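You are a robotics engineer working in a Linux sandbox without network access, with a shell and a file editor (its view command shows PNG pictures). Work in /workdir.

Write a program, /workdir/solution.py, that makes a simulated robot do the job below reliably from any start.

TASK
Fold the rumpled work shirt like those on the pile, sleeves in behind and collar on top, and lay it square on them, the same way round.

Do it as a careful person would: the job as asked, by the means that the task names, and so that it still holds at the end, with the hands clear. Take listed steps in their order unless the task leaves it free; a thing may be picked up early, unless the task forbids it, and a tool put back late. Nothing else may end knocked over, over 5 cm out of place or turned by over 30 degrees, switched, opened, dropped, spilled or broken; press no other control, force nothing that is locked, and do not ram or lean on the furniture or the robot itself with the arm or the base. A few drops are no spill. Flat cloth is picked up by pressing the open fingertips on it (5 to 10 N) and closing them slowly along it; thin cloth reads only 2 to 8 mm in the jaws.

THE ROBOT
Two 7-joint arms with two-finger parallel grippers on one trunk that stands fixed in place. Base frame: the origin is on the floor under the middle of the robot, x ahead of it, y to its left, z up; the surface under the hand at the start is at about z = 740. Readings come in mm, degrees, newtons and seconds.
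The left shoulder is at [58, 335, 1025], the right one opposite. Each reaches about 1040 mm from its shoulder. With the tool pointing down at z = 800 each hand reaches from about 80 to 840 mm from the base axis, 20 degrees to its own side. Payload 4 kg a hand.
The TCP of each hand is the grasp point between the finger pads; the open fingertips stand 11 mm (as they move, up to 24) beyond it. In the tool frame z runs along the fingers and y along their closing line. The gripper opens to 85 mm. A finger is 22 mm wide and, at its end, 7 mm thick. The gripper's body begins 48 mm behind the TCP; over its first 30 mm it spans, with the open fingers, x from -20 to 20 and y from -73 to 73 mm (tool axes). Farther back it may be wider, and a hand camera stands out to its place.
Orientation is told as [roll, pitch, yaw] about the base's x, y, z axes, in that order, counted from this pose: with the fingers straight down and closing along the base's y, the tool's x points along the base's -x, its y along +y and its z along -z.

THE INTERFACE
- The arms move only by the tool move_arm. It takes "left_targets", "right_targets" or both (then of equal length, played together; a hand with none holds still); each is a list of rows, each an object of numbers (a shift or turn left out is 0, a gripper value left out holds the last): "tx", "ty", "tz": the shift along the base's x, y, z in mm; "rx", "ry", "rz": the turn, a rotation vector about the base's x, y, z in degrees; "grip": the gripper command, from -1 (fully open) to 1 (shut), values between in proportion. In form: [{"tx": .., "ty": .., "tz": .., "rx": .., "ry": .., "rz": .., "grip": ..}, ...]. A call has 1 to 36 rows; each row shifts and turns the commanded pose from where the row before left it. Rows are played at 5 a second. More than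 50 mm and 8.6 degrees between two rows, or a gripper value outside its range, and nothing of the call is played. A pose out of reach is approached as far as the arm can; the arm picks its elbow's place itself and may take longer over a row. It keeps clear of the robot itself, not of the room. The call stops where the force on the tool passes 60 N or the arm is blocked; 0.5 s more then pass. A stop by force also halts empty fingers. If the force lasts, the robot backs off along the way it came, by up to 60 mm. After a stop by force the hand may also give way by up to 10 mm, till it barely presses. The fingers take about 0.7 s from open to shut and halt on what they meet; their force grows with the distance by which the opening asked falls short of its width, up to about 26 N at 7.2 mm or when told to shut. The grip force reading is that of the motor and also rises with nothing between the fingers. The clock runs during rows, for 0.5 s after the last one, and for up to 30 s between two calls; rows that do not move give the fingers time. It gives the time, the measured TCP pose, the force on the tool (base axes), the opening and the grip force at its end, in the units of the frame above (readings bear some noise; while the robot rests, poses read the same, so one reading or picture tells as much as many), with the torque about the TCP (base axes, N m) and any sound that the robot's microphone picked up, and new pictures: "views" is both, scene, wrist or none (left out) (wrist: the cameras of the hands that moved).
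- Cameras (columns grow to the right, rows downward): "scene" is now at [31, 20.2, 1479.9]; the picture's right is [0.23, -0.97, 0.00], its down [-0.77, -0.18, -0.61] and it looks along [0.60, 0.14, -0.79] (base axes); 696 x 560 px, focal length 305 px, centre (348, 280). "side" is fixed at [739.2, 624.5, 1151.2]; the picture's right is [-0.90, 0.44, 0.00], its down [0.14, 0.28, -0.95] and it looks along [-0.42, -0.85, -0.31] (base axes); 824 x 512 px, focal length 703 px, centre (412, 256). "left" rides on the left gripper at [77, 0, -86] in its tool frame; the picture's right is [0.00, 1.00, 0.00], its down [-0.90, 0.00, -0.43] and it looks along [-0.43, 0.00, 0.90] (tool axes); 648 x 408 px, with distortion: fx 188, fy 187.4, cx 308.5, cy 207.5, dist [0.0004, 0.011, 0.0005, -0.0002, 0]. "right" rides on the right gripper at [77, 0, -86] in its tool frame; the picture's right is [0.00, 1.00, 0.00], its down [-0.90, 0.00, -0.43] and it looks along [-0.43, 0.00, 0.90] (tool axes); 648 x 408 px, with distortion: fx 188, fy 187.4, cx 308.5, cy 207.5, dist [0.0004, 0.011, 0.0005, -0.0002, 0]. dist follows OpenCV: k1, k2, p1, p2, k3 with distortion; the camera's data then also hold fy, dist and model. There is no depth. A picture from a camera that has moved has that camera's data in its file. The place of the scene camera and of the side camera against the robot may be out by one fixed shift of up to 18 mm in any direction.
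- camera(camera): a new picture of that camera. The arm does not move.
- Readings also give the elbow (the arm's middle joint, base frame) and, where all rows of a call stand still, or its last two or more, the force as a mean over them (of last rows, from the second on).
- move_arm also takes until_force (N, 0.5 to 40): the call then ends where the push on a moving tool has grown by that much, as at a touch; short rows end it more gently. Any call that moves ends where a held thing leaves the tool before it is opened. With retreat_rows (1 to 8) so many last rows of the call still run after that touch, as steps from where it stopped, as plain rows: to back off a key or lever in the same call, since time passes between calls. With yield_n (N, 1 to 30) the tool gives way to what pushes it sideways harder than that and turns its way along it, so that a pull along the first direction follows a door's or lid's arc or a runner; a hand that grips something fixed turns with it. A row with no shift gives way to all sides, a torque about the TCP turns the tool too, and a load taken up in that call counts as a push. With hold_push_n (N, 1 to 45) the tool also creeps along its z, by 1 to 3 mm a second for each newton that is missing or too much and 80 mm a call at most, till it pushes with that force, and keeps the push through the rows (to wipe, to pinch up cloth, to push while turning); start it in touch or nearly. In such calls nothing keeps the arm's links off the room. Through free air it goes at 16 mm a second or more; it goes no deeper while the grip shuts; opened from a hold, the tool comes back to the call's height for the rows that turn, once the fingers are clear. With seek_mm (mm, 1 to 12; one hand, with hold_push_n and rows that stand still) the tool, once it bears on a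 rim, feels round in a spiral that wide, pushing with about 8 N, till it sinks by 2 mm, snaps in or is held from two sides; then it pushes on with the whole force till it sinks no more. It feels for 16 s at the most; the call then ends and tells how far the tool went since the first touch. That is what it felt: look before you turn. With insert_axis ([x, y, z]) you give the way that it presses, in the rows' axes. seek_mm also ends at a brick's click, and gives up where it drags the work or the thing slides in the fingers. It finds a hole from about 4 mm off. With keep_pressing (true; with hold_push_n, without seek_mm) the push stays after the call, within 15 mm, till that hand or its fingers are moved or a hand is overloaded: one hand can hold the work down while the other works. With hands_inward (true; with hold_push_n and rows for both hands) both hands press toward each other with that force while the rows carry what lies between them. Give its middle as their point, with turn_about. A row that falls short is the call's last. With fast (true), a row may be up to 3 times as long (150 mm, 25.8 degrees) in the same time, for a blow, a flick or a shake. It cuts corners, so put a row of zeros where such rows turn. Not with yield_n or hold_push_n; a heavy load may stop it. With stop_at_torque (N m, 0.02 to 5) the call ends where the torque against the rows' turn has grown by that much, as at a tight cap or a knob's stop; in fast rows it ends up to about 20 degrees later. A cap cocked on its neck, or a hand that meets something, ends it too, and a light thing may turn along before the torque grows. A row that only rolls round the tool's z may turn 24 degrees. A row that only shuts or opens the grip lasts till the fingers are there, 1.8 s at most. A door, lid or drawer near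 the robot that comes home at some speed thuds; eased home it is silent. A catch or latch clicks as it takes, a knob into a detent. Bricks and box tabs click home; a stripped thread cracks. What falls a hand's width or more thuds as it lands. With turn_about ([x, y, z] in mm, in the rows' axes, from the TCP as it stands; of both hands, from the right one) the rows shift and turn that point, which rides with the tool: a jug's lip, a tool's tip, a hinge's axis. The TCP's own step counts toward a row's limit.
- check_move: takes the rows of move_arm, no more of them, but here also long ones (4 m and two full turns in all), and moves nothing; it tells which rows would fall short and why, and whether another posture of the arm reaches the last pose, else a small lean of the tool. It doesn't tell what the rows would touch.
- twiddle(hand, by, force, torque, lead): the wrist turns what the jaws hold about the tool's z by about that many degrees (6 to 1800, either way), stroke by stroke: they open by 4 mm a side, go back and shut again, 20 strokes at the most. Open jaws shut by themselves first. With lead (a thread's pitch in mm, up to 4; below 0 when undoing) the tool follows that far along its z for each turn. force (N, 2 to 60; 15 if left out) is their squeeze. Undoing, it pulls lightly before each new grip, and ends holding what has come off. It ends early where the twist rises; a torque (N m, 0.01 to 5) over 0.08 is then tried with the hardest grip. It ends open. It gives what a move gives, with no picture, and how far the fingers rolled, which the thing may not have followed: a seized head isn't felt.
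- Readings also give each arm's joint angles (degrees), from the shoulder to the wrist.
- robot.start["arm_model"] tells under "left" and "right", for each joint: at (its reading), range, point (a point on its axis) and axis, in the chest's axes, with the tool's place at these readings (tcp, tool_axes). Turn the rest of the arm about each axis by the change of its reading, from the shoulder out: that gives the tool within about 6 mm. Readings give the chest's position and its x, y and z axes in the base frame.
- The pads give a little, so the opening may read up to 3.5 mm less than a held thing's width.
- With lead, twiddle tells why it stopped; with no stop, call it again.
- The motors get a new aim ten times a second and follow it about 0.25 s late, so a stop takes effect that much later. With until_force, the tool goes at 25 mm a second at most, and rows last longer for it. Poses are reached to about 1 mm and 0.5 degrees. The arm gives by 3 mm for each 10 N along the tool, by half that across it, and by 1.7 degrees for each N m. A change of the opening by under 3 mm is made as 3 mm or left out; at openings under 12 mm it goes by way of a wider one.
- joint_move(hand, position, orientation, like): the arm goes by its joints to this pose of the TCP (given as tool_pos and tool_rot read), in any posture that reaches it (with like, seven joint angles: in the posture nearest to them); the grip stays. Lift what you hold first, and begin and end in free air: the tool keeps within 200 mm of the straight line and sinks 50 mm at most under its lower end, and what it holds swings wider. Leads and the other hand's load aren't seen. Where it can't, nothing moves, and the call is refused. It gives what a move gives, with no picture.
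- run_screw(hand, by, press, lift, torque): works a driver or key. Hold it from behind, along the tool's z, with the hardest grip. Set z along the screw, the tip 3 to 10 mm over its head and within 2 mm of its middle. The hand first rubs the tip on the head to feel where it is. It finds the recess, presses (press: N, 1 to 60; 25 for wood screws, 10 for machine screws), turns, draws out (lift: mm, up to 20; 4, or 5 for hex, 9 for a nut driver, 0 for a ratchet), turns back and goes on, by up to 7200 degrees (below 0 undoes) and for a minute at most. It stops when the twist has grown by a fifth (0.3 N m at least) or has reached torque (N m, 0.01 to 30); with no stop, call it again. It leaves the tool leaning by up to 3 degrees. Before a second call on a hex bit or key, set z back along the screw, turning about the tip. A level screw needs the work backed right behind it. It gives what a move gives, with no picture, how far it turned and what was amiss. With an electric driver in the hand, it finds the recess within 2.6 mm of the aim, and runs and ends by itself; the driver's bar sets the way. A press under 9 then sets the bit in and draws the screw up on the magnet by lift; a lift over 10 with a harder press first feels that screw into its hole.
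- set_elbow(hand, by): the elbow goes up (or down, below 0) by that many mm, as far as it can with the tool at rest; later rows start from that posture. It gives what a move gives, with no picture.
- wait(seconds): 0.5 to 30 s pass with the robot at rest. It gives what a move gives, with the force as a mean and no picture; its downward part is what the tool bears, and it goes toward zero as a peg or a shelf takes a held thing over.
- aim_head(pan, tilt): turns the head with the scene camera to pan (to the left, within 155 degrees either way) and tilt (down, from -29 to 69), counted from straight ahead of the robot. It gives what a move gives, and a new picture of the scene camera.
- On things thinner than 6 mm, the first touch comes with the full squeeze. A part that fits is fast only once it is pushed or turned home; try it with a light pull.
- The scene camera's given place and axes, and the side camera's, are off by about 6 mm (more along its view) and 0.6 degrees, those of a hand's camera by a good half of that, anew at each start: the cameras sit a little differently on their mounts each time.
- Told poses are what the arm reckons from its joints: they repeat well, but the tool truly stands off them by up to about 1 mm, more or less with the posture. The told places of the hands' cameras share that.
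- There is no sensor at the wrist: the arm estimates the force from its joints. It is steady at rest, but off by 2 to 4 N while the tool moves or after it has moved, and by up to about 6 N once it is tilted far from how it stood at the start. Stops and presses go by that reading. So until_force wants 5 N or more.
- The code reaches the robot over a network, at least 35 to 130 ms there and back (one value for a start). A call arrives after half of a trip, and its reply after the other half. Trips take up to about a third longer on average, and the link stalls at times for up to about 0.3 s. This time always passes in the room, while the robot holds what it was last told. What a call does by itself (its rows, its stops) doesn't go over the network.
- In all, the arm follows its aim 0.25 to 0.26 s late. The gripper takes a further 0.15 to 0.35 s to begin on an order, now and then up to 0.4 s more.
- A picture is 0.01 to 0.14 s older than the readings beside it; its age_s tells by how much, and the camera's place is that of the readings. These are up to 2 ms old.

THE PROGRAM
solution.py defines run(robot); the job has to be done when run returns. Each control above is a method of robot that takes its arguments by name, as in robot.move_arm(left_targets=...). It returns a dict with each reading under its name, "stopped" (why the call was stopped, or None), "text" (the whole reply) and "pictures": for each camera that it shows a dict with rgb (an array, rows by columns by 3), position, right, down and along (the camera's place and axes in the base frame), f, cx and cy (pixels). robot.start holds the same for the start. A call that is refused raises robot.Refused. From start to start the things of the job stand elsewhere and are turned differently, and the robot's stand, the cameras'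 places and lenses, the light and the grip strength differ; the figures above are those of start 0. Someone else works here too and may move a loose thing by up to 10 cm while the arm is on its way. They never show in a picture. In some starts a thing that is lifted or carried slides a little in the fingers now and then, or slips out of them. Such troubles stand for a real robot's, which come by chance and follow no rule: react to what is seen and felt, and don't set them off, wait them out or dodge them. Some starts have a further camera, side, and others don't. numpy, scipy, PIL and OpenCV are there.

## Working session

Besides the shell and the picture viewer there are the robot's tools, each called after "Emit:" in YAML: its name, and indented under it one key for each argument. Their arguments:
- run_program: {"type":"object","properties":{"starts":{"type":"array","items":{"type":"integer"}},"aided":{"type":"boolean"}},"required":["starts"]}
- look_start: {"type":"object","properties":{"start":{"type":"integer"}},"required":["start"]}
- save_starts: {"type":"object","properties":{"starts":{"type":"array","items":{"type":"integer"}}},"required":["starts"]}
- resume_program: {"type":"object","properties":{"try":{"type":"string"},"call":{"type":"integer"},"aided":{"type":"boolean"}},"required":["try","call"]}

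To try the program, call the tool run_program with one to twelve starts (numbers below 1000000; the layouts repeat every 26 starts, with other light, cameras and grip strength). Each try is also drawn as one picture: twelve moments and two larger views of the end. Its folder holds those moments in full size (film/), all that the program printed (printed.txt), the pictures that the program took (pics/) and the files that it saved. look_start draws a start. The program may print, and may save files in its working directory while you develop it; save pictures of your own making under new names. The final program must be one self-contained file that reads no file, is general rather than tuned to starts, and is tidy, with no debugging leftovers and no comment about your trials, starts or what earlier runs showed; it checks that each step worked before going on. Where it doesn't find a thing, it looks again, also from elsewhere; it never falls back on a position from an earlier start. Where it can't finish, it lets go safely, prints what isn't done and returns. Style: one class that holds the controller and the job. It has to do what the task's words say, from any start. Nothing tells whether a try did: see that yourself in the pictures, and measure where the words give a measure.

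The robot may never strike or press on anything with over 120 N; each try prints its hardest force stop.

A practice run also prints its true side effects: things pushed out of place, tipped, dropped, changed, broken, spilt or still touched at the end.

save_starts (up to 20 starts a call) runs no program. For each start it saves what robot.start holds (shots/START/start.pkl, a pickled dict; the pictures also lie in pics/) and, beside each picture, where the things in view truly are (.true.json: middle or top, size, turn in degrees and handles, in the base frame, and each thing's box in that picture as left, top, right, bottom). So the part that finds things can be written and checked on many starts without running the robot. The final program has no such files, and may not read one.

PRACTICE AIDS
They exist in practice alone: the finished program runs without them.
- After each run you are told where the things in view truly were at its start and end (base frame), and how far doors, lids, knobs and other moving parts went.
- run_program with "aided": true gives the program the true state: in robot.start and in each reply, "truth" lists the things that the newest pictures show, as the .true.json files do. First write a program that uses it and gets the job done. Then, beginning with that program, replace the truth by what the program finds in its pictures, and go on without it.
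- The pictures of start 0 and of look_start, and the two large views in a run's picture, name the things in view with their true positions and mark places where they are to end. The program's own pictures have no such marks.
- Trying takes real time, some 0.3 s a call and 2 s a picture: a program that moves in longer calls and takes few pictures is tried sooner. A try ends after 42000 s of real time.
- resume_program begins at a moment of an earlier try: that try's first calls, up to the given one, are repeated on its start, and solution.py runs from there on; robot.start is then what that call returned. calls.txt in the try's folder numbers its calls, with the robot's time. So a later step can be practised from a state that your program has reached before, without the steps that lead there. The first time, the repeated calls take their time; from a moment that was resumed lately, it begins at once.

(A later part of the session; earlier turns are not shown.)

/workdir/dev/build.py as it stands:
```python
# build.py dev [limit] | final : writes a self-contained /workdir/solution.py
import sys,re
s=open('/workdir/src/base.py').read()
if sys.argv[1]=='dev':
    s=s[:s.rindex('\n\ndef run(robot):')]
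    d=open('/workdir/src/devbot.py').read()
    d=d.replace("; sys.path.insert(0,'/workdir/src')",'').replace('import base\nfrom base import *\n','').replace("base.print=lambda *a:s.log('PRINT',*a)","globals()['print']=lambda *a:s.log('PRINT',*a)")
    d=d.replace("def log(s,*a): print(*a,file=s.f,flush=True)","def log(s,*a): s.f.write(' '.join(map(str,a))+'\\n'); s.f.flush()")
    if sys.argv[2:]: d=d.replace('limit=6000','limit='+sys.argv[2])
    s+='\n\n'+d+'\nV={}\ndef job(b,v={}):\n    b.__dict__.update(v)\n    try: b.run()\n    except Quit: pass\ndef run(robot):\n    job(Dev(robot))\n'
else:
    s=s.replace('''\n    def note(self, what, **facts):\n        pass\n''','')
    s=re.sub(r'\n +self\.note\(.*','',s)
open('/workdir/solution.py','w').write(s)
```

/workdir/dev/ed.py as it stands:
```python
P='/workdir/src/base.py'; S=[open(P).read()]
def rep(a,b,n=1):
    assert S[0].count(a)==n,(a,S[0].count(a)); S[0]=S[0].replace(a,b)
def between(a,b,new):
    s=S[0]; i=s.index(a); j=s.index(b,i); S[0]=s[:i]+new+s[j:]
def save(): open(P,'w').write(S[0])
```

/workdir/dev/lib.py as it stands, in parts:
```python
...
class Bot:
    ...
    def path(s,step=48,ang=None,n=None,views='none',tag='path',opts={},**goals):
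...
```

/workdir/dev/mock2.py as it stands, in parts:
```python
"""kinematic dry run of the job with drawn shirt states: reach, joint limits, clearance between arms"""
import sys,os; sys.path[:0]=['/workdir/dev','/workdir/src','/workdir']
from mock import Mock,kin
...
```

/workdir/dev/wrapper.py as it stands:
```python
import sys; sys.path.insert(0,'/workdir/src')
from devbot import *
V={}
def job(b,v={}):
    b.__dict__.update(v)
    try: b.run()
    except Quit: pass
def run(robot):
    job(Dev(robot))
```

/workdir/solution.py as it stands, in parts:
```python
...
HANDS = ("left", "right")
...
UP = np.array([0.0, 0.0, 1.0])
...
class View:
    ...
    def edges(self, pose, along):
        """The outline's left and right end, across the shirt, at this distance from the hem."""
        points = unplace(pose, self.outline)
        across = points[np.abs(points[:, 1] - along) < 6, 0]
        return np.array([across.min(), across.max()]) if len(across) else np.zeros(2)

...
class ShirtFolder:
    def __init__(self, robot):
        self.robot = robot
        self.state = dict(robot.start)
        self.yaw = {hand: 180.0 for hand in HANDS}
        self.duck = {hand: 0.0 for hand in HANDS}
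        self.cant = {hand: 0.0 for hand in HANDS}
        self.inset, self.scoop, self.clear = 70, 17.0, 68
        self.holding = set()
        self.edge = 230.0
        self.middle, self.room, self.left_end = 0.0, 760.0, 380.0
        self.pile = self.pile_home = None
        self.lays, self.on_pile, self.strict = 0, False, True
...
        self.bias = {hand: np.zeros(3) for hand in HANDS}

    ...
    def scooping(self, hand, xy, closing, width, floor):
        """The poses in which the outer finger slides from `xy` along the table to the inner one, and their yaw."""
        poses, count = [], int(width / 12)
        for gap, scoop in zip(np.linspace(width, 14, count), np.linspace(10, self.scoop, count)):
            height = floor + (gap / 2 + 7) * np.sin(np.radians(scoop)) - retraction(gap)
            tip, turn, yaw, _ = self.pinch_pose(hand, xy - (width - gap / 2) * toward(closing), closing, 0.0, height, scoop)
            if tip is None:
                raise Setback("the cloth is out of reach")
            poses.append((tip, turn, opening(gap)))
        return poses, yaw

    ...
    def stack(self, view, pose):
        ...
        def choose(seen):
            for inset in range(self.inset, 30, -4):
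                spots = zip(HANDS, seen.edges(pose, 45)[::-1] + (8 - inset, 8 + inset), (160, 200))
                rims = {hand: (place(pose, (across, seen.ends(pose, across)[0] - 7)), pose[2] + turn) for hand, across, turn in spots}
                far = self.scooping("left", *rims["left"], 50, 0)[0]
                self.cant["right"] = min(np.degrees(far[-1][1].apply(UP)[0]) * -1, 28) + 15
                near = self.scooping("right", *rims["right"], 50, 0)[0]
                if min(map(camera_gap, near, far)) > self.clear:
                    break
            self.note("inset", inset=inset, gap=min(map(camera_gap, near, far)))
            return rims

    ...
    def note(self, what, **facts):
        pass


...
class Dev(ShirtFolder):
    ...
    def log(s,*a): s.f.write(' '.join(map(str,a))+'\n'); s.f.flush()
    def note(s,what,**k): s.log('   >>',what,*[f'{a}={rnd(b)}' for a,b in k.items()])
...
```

```bash
cd /workdir; cat > /tmp/e5.py <<'E'
import sys; sys.path.insert(0,'/workdir/dev')
from ed import *
rep('''            for inset in range(self.inset, 30, -4):
                spots = zip(HANDS, seen.edges(pose, 45)[::-1] + (8 - inset, 8 + inset), (160, 200))
''','''            for apart in range(122, 200, 6):
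                spots = zip(HANDS, seen.edges(pose, 45).mean() + 8 + np.array([apart, -apart]) / 2, (160, 200))
''')
rep('''                self.cant["right"] = min(np.degrees(far[-1][1].apply(UP)[0]) * -1, 28) + 15
''','''                self.cant["right"] = 12 + min(-np.degrees(far[-1][1].apply(UP)[0]), 30)
''')
rep('> self.clear:','> 66:')
rep('self.note("inset", inset=inset,','self.note("inset", apart=apart,')
rep('''        self.inset, self.scoop, self.clear = 70, 17.0, 68
''','')
rep('np.linspace(10, self.scoop, count)','np.linspace(10, 17, count)')
save()
E
python /tmp/e5.py; cp dev/wrapper.py solution.py; python dev/mock2.py 2>&1 | grep -v "fold_hem\|scan<survey" | grep -E "==|reach|CLOSE (-|[0-9] |j7)" | cut -c1-200; grep inset /tmp/mock_start*/log.txt
python dev/build.py dev 5400; cat >> solution.py <<'E'
def lenient(s,faults):
    s.log('   >> FAULTS',[k for k,v in faults.items() if v]); return []
Dev.check=lenient
E
```

```text
== 1 t 260 middle 12
#95 [185.6|2] pinch_layers<take(4) L[753, 13, 746] t15 j3,7:2,-15 R[614, 12, 748] t26 j3,7:-8,0  CLOSE 3 (3, 2, 4)
#96 [187.0|2] pinch_layers<take(4) L[760, 29, 748] t21 j3,7:7,-19 R[608, 29, 750] t29 j3,7:-19,5  CLOSE 0 (2, 2, 4)
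#97 [190.4|2] stack<fold_and_stack(14) L[759, 89, 1096] t24 j3,7:-6,0 R[608, 89, 1096] t29 j3,7:6,-15  CLOSE 7 (13, 2, 4)
#98 [195.8|2] stack<fold_and_stack(24) L[851, -164, 1111] t56 j3,7:6,-99 R[872, -315, 1111] t35 j3,7:-7,115  CLOSE 3 (4, 2, 4)
== 3 t 267 middle 62
#96 [188.0|2] approach<pinch_layers(7) L[774, 9, 812] t21 j3,7:-8,-21 R[623, -10, 809] t28 j3,7:-7,6  CLOSE 6 (5, 2, 4)
#98 [191.4|2] pinch_layers<take(4) L[799, 12, 747] t21 j3,7:2,-15 R[648, 12, 748] t28 j3,7:-7,6  CLOSE -0 (1, 2, 4)
#99 [192.8|2] pinch_layers<take(4) L[806, 29, 749] t26 j3,7:7,-20 R[642, 30, 750] t31 j3,7:-18,12  CLOSE -3 (2, 2, 4)
#100 [196.2|2] stack<fold_and_stack(14) L[805, 89, 1096] t30 j3,7:-7,0 R[642, 89, 1097] t35 j3,7:11,-10  CLOSE 7 (0, 2, 4)
#101 [200.8|3] stack<fold_and_stack(20) L[890, -186, 1111] t65 j3,7:4,-87 R[858, -347, 1111] t33 j3,7:0,100  CLOSE 9 (4, 2, 4)
== 6 t 260 middle -138
#93 [181.6|2] approach<pinch_layers(6) L[693, -140, 811] t24 j3,7:3,-33 R[527, -156, 813] t19 j3,7:-20,10  CLOSE -11 (5, 2, 4)
#95 [185.0|2] pinch_layers<take(4) L[722, -137, 748] t24 j3,7:3,-32 R[541, -138, 747] t19 j3,7:-4,43  CLOSE -7 (0, 2, 4)
#96 [186.4|2] pinch_layers<take(4) L[729, -121, 750] t29 j3,7:8,-37 R[535, -121, 749] t24 j3,7:-15,50  CLOSE -4 (1, 2, 4)
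#99 [198.0|3] stack<fold_and_stack(15) L[414, -402, 799] t19 j3,7:3,-121 R[467, -588, 799] t0 j3,7:29,155  CLOSE j7 155
#100 [199.6|3] release<stack(5) L[379, -412, 889] t20 j3,7:3,-123 R[432, -598, 889] t0 j3,7:33,154  CLOSE j7 154
#101 [201.8|3] park<view_pile(8) L[440, 94, 1075] t0 j3,7:-7,-34 R[432, -598, 889] t0 j3,7:33,154  CLOSE j7 154
== 8 t 262 middle 12
#100 [199.6|2] stack<fold_and_stack(22) L[690, -376, 1111] t59 j3,7:6,-99 R[733, -521, 1111] t19 j3,7:13,114  CLOSE 7 (4, 2, 4)
== 10 t 221 middle 403
#88 [177.4|2] stack<fold_and_stack(23) L[716, -32, 1111] t27 j3,7:-1,-99 R[735, -182, 1111] t17 j3,7:-5,104  CLOSE 5 (7, 2, 4)
== 18 t 223 middle 470
== 22 t 269 middle -38
#97 [191.6|2] approach<pinch_layers(7) L[786, -38, 810] t27 j3,7:-5,-28 R[614, -59, 810] t26 j3,7:-12,9  CLOSE 3 (5, 2, 4)
#98 [193.0|2] pinch_layers<take(4) L[818, -37, 748] t27 j3,7:-6,-25 R[637, -37, 748] t26 j3,7:-11,9  CLOSE 4 (0, 2, 4)
#99 [194.4|2] pinch_layers<take(4) L[825, -21, 750] t31 j3,7:-1,-30 R[631, -21, 750] t29 j3,7:-21,15  CLOSE 1 (2, 2, 4)
== 21 t 257 middle -32
#95 [184.4|2] pinch_layers<take(4) L[701, -31, 745] t12 j3,7:5,-17 R[562, -32, 747] t23 j3,7:-3,26  CLOSE 4 (1, 2, 4)
#96 [185.8|2] pinch_layers<take(4) L[708, -15, 748] t19 j3,7:9,-21 R[556, -15, 749] t26 j3,7:-15,32  CLOSE 2 (0, 2, 4)
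== 5 t 222 middle 404
#88 [176.4|2] stack<fold_and_stack(19) L[707, -130, 1111] t33 j3,7:5,-88 R[666, -275, 1111] t5 j3,7:2,90  CLOSE 3 (8, 2, 4)
== 11 t 213 middle 64
#85 [168.8|2] stack<fold_and_stack(22) L[627, -367, 1111] t50 j3,7:7,-99 R[654, -516, 1111] t7 j3,7:2,113  CLOSE 8 (3, 2, 4)
== 25 t 226 middle 332
#89 [176.0|2] stack<fold_and_stack(14) L[707, 109, 1097] t16 j3,7:-3,0 R[556, 109, 1097] t20 j3,7:9,-18  CLOSE 7 (13, 2, 4)
#90 [181.6|2] stack<fold_and_stack(25) L[715, -89, 1111] t31 j3,7:8,-97 R[772, -229, 1111] t21 j3,7:-7,116  CLOSE 5 (2, 2, 4)
== 20 t 264 middle -88
#95 [187.0|2] approach<pinch_layers(6) L[740, -89, 810] t25 j3,7:6,-27 R[570, -107, 811] t23 j3,7:-12,16  CLOSE -2 (4, 2, 4)
#96 [188.4|2] pinch_layers<take(4) L[770, -87, 748] t25 j3,7:6,-26 R[589, -87, 747] t23 j3,7:-12,16  CLOSE 0 (0, 2, 4)
#97 [189.8|2] pinch_layers<take(4) L[777, -71, 750] t30 j3,7:11,-32 R[583, -71, 749] t26 j3,7:-22,21  CLOSE -1 (2, 2, 4)
/tmp/mock_start1/log.txt:   >> inset apart=122.0 gap=71.8
/tmp/mock_start10/log.txt:   >> inset apart=122.0 gap=89.0
/tmp/mock_start11/log.txt:   >> inset apart=122.0 gap=89.9
/tmp/mock_start18/log.txt:   >> inset apart=122.0 gap=88.6
/tmp/mock_start20/log.txt:   >> inset apart=164.0 gap=68.2
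/tmp/mock_start21/log.txt:   >> inset apart=122.0 gap=73.8
/tmp/mock_start22/log.txt:   >> inset apart=164.0 gap=70.9
/tmp/mock_start25/log.txt:   >> inset apart=122.0 gap=86.5
/tmp/mock_start3/log.txt:   >> inset apart=134.0 gap=67.6
/tmp/mock_start5/log.txt:   >> inset apart=122.0 gap=89.0
/tmp/mock_start6/log.txt:   >> inset apart=164.0 gap=66.5
/tmp/mock_start8/log.txt:   >> inset apart=122.0 gap=89.9
```

```bash
cd /workdir; cp src/base.py dev/base_026.py; wc -l src/base.py solution.py
```

```text
  1221 src/base.py
  1271 solution.py
  2492 total
```

```bash
cd /workdir; sed -n 1,420p src/base.py
```

```text
"""Spread out a rumpled T-shirt, fold it like those on the pile and lay it on them."""
import re

import cv2
import numpy as np
from scipy.optimize import minimize
from scipy.spatial.transform import Rotation

HANDS = ("left", "right")
SHOULDER = {"left": np.array([58.0, 335.0, 1025.0]), "right": np.array([58.0, -335.0, 1025.0])}
UPPER_ARM, FOREARM, WRIST_TO_TIPS, TCP_TO_TIPS, CAMERA_OUT = 421.0, 314.0, 332.0, 22.0, 77.0
TABLE, TABLE_DEPTH, PILE_TOP = 740.0, 720.0, 779.0
UP = np.array([0.0, 0.0, 1.0])
LEANS = np.radians(np.arange(-40, 121))

# Top view of the table: rows run toward the robot, columns to its right.
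CELL, X_MAX, Y_MAX = 2.0, 1140.0, 1100.0
MAP_X, MAP_Y = np.meshgrid(np.arange(X_MAX, 100, -CELL), np.arange(Y_MAX, -Y_MAX, -CELL), indexing="ij")

# Half outlines in mm (across, toward the collar): the shirt from its hem, a folded one from its middle.
SHIRT = np.array([(0, 0), (240, 0), (240, 400), (292, 395), (365, 525), (207, 600), (88, 645), (75, 660),
                  (40, 644), (0, 640)], float)
FOLDED = np.array([(0, -179), (115, -176), (134, -165), (138, 140), (88, 165), (75, 180), (40, 166), (0, 163)], float)
FOLD, FOLDED_LENGTH = 140.0, 368.0  # half the width of a folded shirt, and its length
SIDE_FOLD = 135.0  # the sides are folded a little deeper, as they open when hung
GROWTH = 19.0  # a folded shirt gets this much longer by being hung from its fold
PRINT = np.array([0.0, 4.0])  # where the print lies on a folded shirt
TOLERANCE = 25.0
SHOULDER_HOLD = np.array([262.0, 574.0])  # where the sleeve's upper edge is in line with the side seam
HEAP_PINCH = {"width": 56.0, "scoop": 8.0, "descent": (170, 80, 50, 25, 10)}
RIGHT, LEFT, NEAR, NEAR_RIGHT = 1e5 * np.array([(-0.2, -1), (-0.2, 1), (-1, 0.4), (-0.7, -1)])  # points far off that way
ATTEMPTS, MOST_LAYS = 4, 24

BLUE = 0.33  # cloth is at least this much bluer than the table
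ONE_LAYER, TWO_LAYERS, ALL_LAYERS = 1.1, 2.0, 5.0  # the least that the jaws read with so much cloth in them
NEAREST_HANG = 240.0  # hanging cloth stays this far ahead of the robot's middle


class Setback(Exception):
    """A step did not work out."""


class Slip(Setback):
    """A hand that should hold cloth is empty."""


def unit(v):
    return np.asarray(v, float) / (np.linalg.norm(v) + 1e-9)


def heading(v):
    return float(np.degrees(np.arctan2(v[1], v[0])))


def toward(degrees):
    return np.array([np.cos(np.radians(degrees)), np.sin(np.radians(degrees))])


def wrap(degrees, period=360.0):
    return (degrees + period / 2) % period - period / 2


def above(xy, height):
    return np.array([xy[0], xy[1], TABLE + height])


def whole(half):
    """The closed outline that has this right half."""
    return np.vstack([half, half[-2::-1] * [-1, 1]])


def sample(line, step=10.0):
    """Evenly spaced points of a counter-clockwise line, and their outward normals."""
    points, normals = [], []
    for a, b in zip(line[:-1], line[1:]):
        count = max(1, int(round(np.linalg.norm(b - a) / step)))
        points += [a + (b - a) * (i + 0.5) / count for i in range(count)]
        normals += [unit([b[1] - a[1], a[0] - b[0]])] * count
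    return np.array(points), np.array(normals)


def to_cell(xy):
    xy = np.asarray(xy, float)
    return np.stack([Y_MAX - xy[..., 1], X_MAX - xy[..., 0]], -1) / CELL


def to_xy(cell):
    cell = np.asarray(cell, float)
    return np.stack([X_MAX - cell[..., 1] * CELL, Y_MAX - cell[..., 0] * CELL], -1)


def region(polygon, grow=0.0):
    """The map cells inside a polygon, or within `grow` mm of it."""
    mask = np.zeros(MAP_X.shape, np.uint8)
    corners = [np.round(to_cell(polygon)).astype(np.int32)]
    cv2.fillPoly(mask, corners, 1)
    if grow:
        cv2.polylines(mask, corners, True, 1, int(2 * grow / CELL))
    return mask > 0


def outlines(mask, least_area):
    """The outer outlines of a mask's patches in the base frame, largest first."""
    mask = cv2.morphologyEx(mask.astype(np.uint8), cv2.MORPH_OPEN, np.ones((3, 3), np.uint8))
    found = cv2.findContours(mask, cv2.RETR_EXTERNAL, cv2.CHAIN_APPROX_NONE)[0]
    found = sorted(found, key=cv2.contourArea, reverse=True)
    return [to_xy(c[:, 0]) for c in found if cv2.contourArea(c) * CELL ** 2 >= least_area]


def centre(outline):
    moments = cv2.moments(np.float32(outline))
    return np.array([moments["m10"], moments["m01"]]) / moments["m00"]


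def depth_map(outline):
    """For each map cell, how far it lies inside the outline (negative outside)."""
    inside = region(outline).astype(np.uint8)
    return CELL * (cv2.distanceTransform(inside, cv2.DIST_L2, 5) - cv2.distanceTransform(1 - inside, cv2.DIST_L2, 5))


def lookup(image, xy):
    cells = to_cell(xy).astype(np.float32).reshape(-1, np.shape(xy)[-2], 2)
    values = cv2.remap(image, cells, None, cv2.INTER_LINEAR, borderMode=cv2.BORDER_REPLICATE)
    return values.reshape(np.shape(xy)[:-1])


def place(pose, points):
    """Pattern points on the table; a pose is (x, y, heading of the collar)."""
    along = toward(pose[2])
    return np.asarray(pose[:2]) + np.asarray(points, float) @ np.array([[along[1], -along[0]], along])


def unplace(pose, points):
    along = toward(pose[2])
    return (np.asarray(points, float) - pose[:2]) @ np.array([[along[1], -along[0]], along]).T


def misfit(depth, inner, outer, cap):
    """How badly points 6 mm inside and outside a pattern's edge agree with a depth map."""
    error = (np.abs(lookup(depth, inner) - 6) + np.abs(lookup(depth, outer) + 6)) / 2
    return np.minimum(error, cap).mean(-1)


def refine(depth, edge, pose, cap=15.0):
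    """The pose near the given one at which a pattern's edge fits best, and its misfit."""
    inner, outer = edge[0] - 6 * edge[1], edge[0] + 6 * edge[1]
    middle = edge[0].mean(0)
    start = np.append(place(pose, middle), pose[2])
    best = minimize(lambda p: misfit(depth, place(p, inner - middle), place(p, outer - middle), cap), start,
                    method="Nelder-Mead", options={"initial_simplex": start + np.vstack([np.zeros(3), np.diag([8, 8, 3])]),
                                                   "xatol": 0.2, "fatol": 0.01})
    return np.append(place(best.x, -middle), best.x[2]), float(best.fun)


def search(depth, outline, edge, anchor, headings):
    """The best pose of a pattern's edge with its anchor point somewhere on the outline."""
    spots = outline[::5, None]
    tried = []
    for angle in headings:
        inner, outer = (place((0, 0, angle), edge[0] + side * edge[1] - anchor) for side in (-6, 6))
        cost = misfit(depth, spots + inner, spots + outer, 80.0)
        tried.append((cost.min(), angle, spots[cost.argmin(), 0] - place((0, 0, angle), anchor)))
    tried.sort(key=lambda entry: entry[0])
    return min((refine(depth, edge, (*origin, angle), 80.0) for _, angle, origin in tried[:4]), key=lambda fit: fit[1])


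def project(picture, points):
    """Pixel places of base-frame points, and whether each lies well in front of the camera."""
    rays = (points - picture["position"]).astype(np.float32)
    ahead = rays @ np.float32(picture["along"])
    seen = ahead > 0.45 * np.linalg.norm(rays, axis=-1)
    ahead = np.maximum(ahead, 1.0)
    x, y = rays @ np.float32(picture["right"]) / ahead, rays @ np.float32(picture["down"]) / ahead
    x, y = np.clip(x, -3, 3), np.clip(y, -3, 3)
    k1, k2, p1, p2, k3 = picture.get("dist", np.zeros(5))
    r2 = x * x + y * y
    radial = 1 + r2 * (k1 + r2 * (k2 + r2 * k3))
    u = picture["cx"] + picture["f"] * (x * radial + 2 * p1 * x * y + p2 * (r2 + 2 * x * x))
    v = picture["cy"] + picture.get("fy", picture["f"]) * (y * radial + p1 * (r2 + 2 * y * y) + 2 * p2 * x * y)
    return u.astype(np.float32), v.astype(np.float32), seen


def table_tint(tints):
    """The typical value among those near to grey, which is the table in this camera's colour cast."""
    tint = 0.05
    for reach in (0.3, 0.2):
        near = tints[np.abs(tints - tint) < reach]
        tint = np.median(near) if len(near) else tint
    return tint


def top_view(pictures, height):
    """Hand-camera pictures merged on a level plane: colours, and how much bluer than the table they are."""
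    points = np.dstack([MAP_X, MAP_Y, np.full_like(MAP_X, height)])
    total = np.zeros(MAP_X.shape + (4,), np.float32)
    weights = np.full(MAP_X.shape, 1e-12, np.float32)
    for picture in pictures:
        u, v, seen = project(picture, points)
        clear_rows = picture["cy"] + 0.13 * picture["f"]  # the gripper fills the rows below
        margin = np.minimum(np.minimum(u, picture["rgb"].shape[1] - 1 - u), np.minimum(v, clear_rows - v))
        nearness = 2e5 / ((points - picture["position"]) ** 2).sum(-1)
        weight = (np.clip(margin / 15, 0, 1) * seen * nearness ** 4).astype(np.float32)
        smooth = cv2.GaussianBlur(picture["rgb"].astype(np.float32), (0, 0), 0.7)
        colours = cv2.remap(smooth, u, v, cv2.INTER_LINEAR)
        blue = np.log((colours[..., 2] + 6) / (colours[..., 0] + 6))
        blue -= table_tint(blue[(weight > 0.004) & (MAP_X > 380) & (MAP_X < 900)])
        total += weight[..., None] * np.dstack([colours, blue])
        weights += weight
    total /= weights[..., None]
    return total[..., :3], total[..., 3]


def least_lean(hand, tip, outward, duck=0.0, cant=0.0):
    """The least lean of the fingers toward `outward` (degrees) with which the arm reaches `tip`, or None.

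    With `duck` (up to 1) the hand leans more, which keeps its wrist from under the other arm; `cant` adds so many degrees.
    """
    wanted = cant + duck * np.clip((np.linalg.norm((tip - SHOULDER[hand])[:2]) - 400) / 10, 0, 40)
    leans = LEANS[np.argsort(np.abs(LEANS - np.radians(wanted)), kind="stable")]
    fingers = np.column_stack([np.outer(np.sin(leans), outward), -np.cos(leans)])
    wrist = tip - WRIST_TO_TIPS * fingers - SHOULDER[hand]
    reach = np.linalg.norm(wrist, axis=1)
    level = np.copysign(np.hypot(wrist[:, 0], wrist[:, 1]) + 1e-6, wrist[:, :2] @ (tip - SHOULDER[hand])[:2])
    bend = np.arccos(np.clip((reach ** 2 + FOREARM ** 2 - UPPER_ARM ** 2) / (2 * reach * FOREARM), -1, 1))
    rise = np.arctan2(wrist[:, 2], level) - bend
    forearm = np.column_stack([wrist[:, :2] * (np.cos(rise) / level)[:, None], np.sin(rise)])
    fits = (reach < 718) & (reach > 275) & ((forearm * fingers).sum(1) > -0.25) & (rise - leans > -1.24)
    return float(np.degrees(leans[fits.argmax()])) if fits.any() else None


def leaning(outward, degrees):
    return Rotation.from_rotvec(np.array([outward[1], -outward[0], 0.0]) * degrees, degrees=True)


def attitude(hand, tip, yaw, duck=0.0, cant=0.0):
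    """The hand's orientation at `tip`: turned by `yaw`, and as upright as its reach allows."""
    offset = tip - SHOULDER[hand]
    outward = unit(offset[:2])
    lean = least_lean(hand, tip, outward, duck, cant)
    if lean is None:
        lean = np.degrees(np.arctan2(np.linalg.norm(offset[:2]), -offset[2]))
    return leaning(outward, lean) * Rotation.from_euler("z", yaw, degrees=True)


def reaching(hand, tip, orientation):
    """The orientation, leaned outward as far as it takes for the arm to reach `tip`."""
    offset = tip - SHOULDER[hand]
    leaned = (leaning(unit(offset[:2]), lean) * orientation for lean in range(60))
    return next((turn for turn in leaned if np.linalg.norm(offset + WRIST_TO_TIPS * turn.apply(UP)) < 722), orientation)


def yaw_for(hand, xy, closing):
    """Of the two yaws that close the fingers along `closing`, the one with the camera on the outer side."""
    neutral = heading(np.asarray(xy[:2]) - SHOULDER[hand][:2]) + 180
    return neutral + wrap(closing - 90 - neutral, 180)


def camera_gap(pose, other):
    """From the camera of the hand at one (fingertip point, orientation, grip) to the axis of the other hand."""
    camera = pose[0] + pose[1].apply([-CAMERA_OUT, 0, 110])
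    return np.linalg.norm(np.cross(camera - other[0], other[1].apply(UP)))


def opening(width):
    return float(np.clip(1 - width / 42.5, -1, 1))


def retraction(width):
    """How far the fingertips stand back from the fingertip point at this opening."""
    return 55.15 - np.sqrt(57.15 ** 2 - (width / 2 - 5.5) ** 2)


class View:
    """The shirt as seen from above."""

    def __init__(self, colours, blue, outline):
        self.colours, self.blue, self.outline = colours, blue, outline
        self.depth = depth_map(outline)

    def nearest(self, xy):
        return self.outline[np.linalg.norm(self.outline - xy, axis=1).argmin()]

    def farthest(self, direction):
        return self.outline[(self.outline @ direction).argmax()]

    def normal(self, xy):
        """The way out of the cloth at a point of the outline."""
        ring = np.array([toward(angle) for angle in range(0, 360, 10)])
        return -unit((np.clip(lookup(self.depth, xy + 35 * ring), -4, 4)[:, None] * ring).sum(0))

    def rim(self, xy, give=35.0, inset=13.0):
        """Where and how to pinch the rim nearest to a point: (place, closing heading, its leeway)."""
        point = self.nearest(xy)
        normal = self.normal(point)
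        return point - inset * normal, heading(normal), give

    def follow(self, before, pose, guess):
        """The new pose of what lay at `pose` in an earlier view, by its outline."""
        return refine(self.depth, sample(unplace(pose, before.outline[::8])), guess)[0]

    def lettering(self):
        """The places of the white print on the chest."""
        inside = self.depth > 10
        if not inside.any():
            return np.zeros((0, 2))
        red = self.colours[..., 0]
        white = inside & (red > 1.55 * np.median(red[inside])) & (self.blue < 0.6 * np.median(self.blue[inside]))
        return np.column_stack([MAP_X[white], MAP_Y[white]])

    def face_up(self, pose):
        return (np.linalg.norm(self.lettering() - place(pose, (0, 470)), axis=1) < 130).sum() > 40

    def side(self, sign):
        """Pose and misfit of the shirt's side seam, sleeve and shoulder: +1 right of the collar, -1 left of it."""
        points, normals = sample(np.vstack([(210, 0), SHIRT[1:]]))
        return search(self.depth, self.outline, (points * [sign, 1], normals * [sign, 1]),
                      np.array([240.0 * sign, 300.0]), range(0, 360, 6))

    def bare_hem(self):
        """Pose and misfit of the hem with the side seam that leads from its left corner away from the robot."""
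        edge = sample(np.array([(-240, 280), (-240, 0), (230, 0)], float))
        pose, cost = search(self.depth, self.outline, edge, np.array([-240.0, 0.0]), range(-24, 85, 6))
        return pose, cost if self.edges(pose, 30)[1] < 280 else np.inf

    def frame(self, guess, left=120.0):
        """Pose on the line from the hem's middle to the collar, hem corners, neck, and the collar's misfit.

        The shoulder line is matched for `left` mm to the left of the collar's middle.
        """
        points, normals = sample(whole(SHIRT), 6.0)
        top = (points[:, 1] > 500) & (points[:, 0] > -left) & (points[:, 0] < 120)
        collar, cost = min((refine(self.depth, (points[top], normals[top]), np.append(place(guess, shift), guess[2]))
                            for shift in ((0, 0), (-25, 0), (25, 0), (0, -25))), key=lambda fit: fit[1])
        corners = {sign: self.farthest(place((0, 0, guess[2]), (sign, -1.3))) for sign in (1, -1)}
        hem, neck = (corners[1] + corners[-1]) / 2, place(collar, SHIRT[-1])
        return np.append(hem, heading(neck - hem)), corners, np.append(neck, collar[2]), cost

    def hem_corner(self, pose, sign):
        expected = place(pose, (240 * sign, 0))
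        near = self.outline[np.linalg.norm(self.outline - expected, axis=1) < 110]
        return near[(near @ place((0, 0, pose[2]), (0.7 * sign, -1))).argmax()] if len(near) else self.nearest(expected)

    def package(self, guess):
        """The pose of the folded shirt: in the middle of its fold, heading between its sides."""
        fold = self.ends(guess, 0)[0]
        middles = [place(guess, (self.edges(guess, fold + along).mean(), fold + along)) for along in range(40, 261, 20)]
        direction = np.polyfit(np.arange(len(middles)), middles, 1)[0]
        pose = np.append(np.mean(middles, axis=0), heading(direction))
        return np.append(place(pose, (0, np.mean([self.ends(pose, across)[0] for across in (-90, 0, 90)]))), pose[2])

    def length(self, pose):
        """From the fold of the folded shirt to the tips of its collar."""
        return max(self.ends(pose, across)[1] for across in range(-90, 91, 15))

    def edges(self, pose, along):
        """The outline's left and right end, across the shirt, at this distance from the hem."""
        points = unplace(pose, self.outline)
        across = points[np.abs(points[:, 1] - along) < 6, 0]
        return np.array([across.min(), across.max()]) if len(across) else np.zeros(2)

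    def excess(self, pose, sign):
        """How far the fold of the right (+1) or left (-1) side lies outside its place, at the shoulder and the hem."""
        edges = np.array([[self.edges(pose, along) for along in stations] for stations in ((400, 460, 520), (60, 130, 200))])
        return sign * edges[..., int(sign > 0)].mean(1) - SIDE_FOLD

    def ends(self, pose, across):
        """The outline's lower and upper end, along the shirt, at this distance from its middle line."""
        points = unplace(pose, self.outline)
        along = points[np.abs(points[:, 0] - across) < 6, 1]
        return np.array([along.min(), along.max()]) if len(along) else np.zeros(2)

    def creases(self, pose, across, along):
        """The share of a panel of the shirt that shows the dark lines of creases."""
        panel = region(place(pose, [(across[i], along[j]) for i, j in ((0, 0), (1, 0), (1, 1), (0, 1))]))
        shade = cv2.GaussianBlur(np.log(self.colours[..., 2] + 6), (0, 0), 1.5)
        dark = cv2.morphologyEx(shade, cv2.MORPH_BLACKHAT, np.ones((11, 11), np.uint8)) > 0.07
        return float(dark[panel & (self.depth > 12)].sum() / panel.sum())


class ShirtFolder:
    def __init__(self, robot):
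        self.robot = robot
        self.state = dict(robot.start)
        self.yaw = {hand: 180.0 for hand in HANDS}
        self.duck = {hand: 0.0 for hand in HANDS}
        self.cant = {hand: 0.0 for hand in HANDS}
        self.holding = set()
        self.edge = 230.0
        self.middle, self.room, self.left_end = 0.0, 760.0, 380.0
        self.pile = self.pile_home = None
        self.lays, self.on_pile, self.strict = 0, False, True
        self.turn_back = np.array([171.0, 165.0])  # how far shoulder and hem go back for the far fold
        self.turn_over = np.array([352.0, 308.0])  # added to the place of each hold, where it lands in the near fold
        self.bias = {hand: np.zeros(3) for hand in HANDS}

    # ---- moving ----

    def call(self, control, **arguments):
        reply = getattr(self.robot, control)(**arguments)
        self.state.update(reply)
        for hand, picture in (reply.get("pictures") or {}).items():
            if hand in HANDS:
                picture["position"] = picture["position"] - self.orientation(hand).apply(self.bias[hand])
        return reply

    def orientation(self, hand):
        return Rotation.from_euler("xyz", self.state[hand + "_tool_rot"], degrees=True)

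    def tip(self, hand):
        return np.array(self.state[hand + "_tool_pos"]) - TCP_TO_TIPS * self.orientation(hand).apply(UP)

    def swivel(self, hand):
        """By how many degrees the elbow stands turned from its highest place; positive is away from the other arm."""
        wrist = self.tip(hand) + WRIST_TO_TIPS * self.orientation(hand).apply(UP) - SHOULDER[hand]
        elbow = self.state[hand + "_elbow"] - SHOULDER[hand]
        sideways = unit(np.cross(UP, wrist))
        turn = np.degrees(np.arctan2(elbow @ sideways, elbow @ np.cross(unit(wrist), sideways)))
        return float(turn if hand == "left" else -turn)

    def play(self, poses, fast=False, views="none", resumed=0):
```

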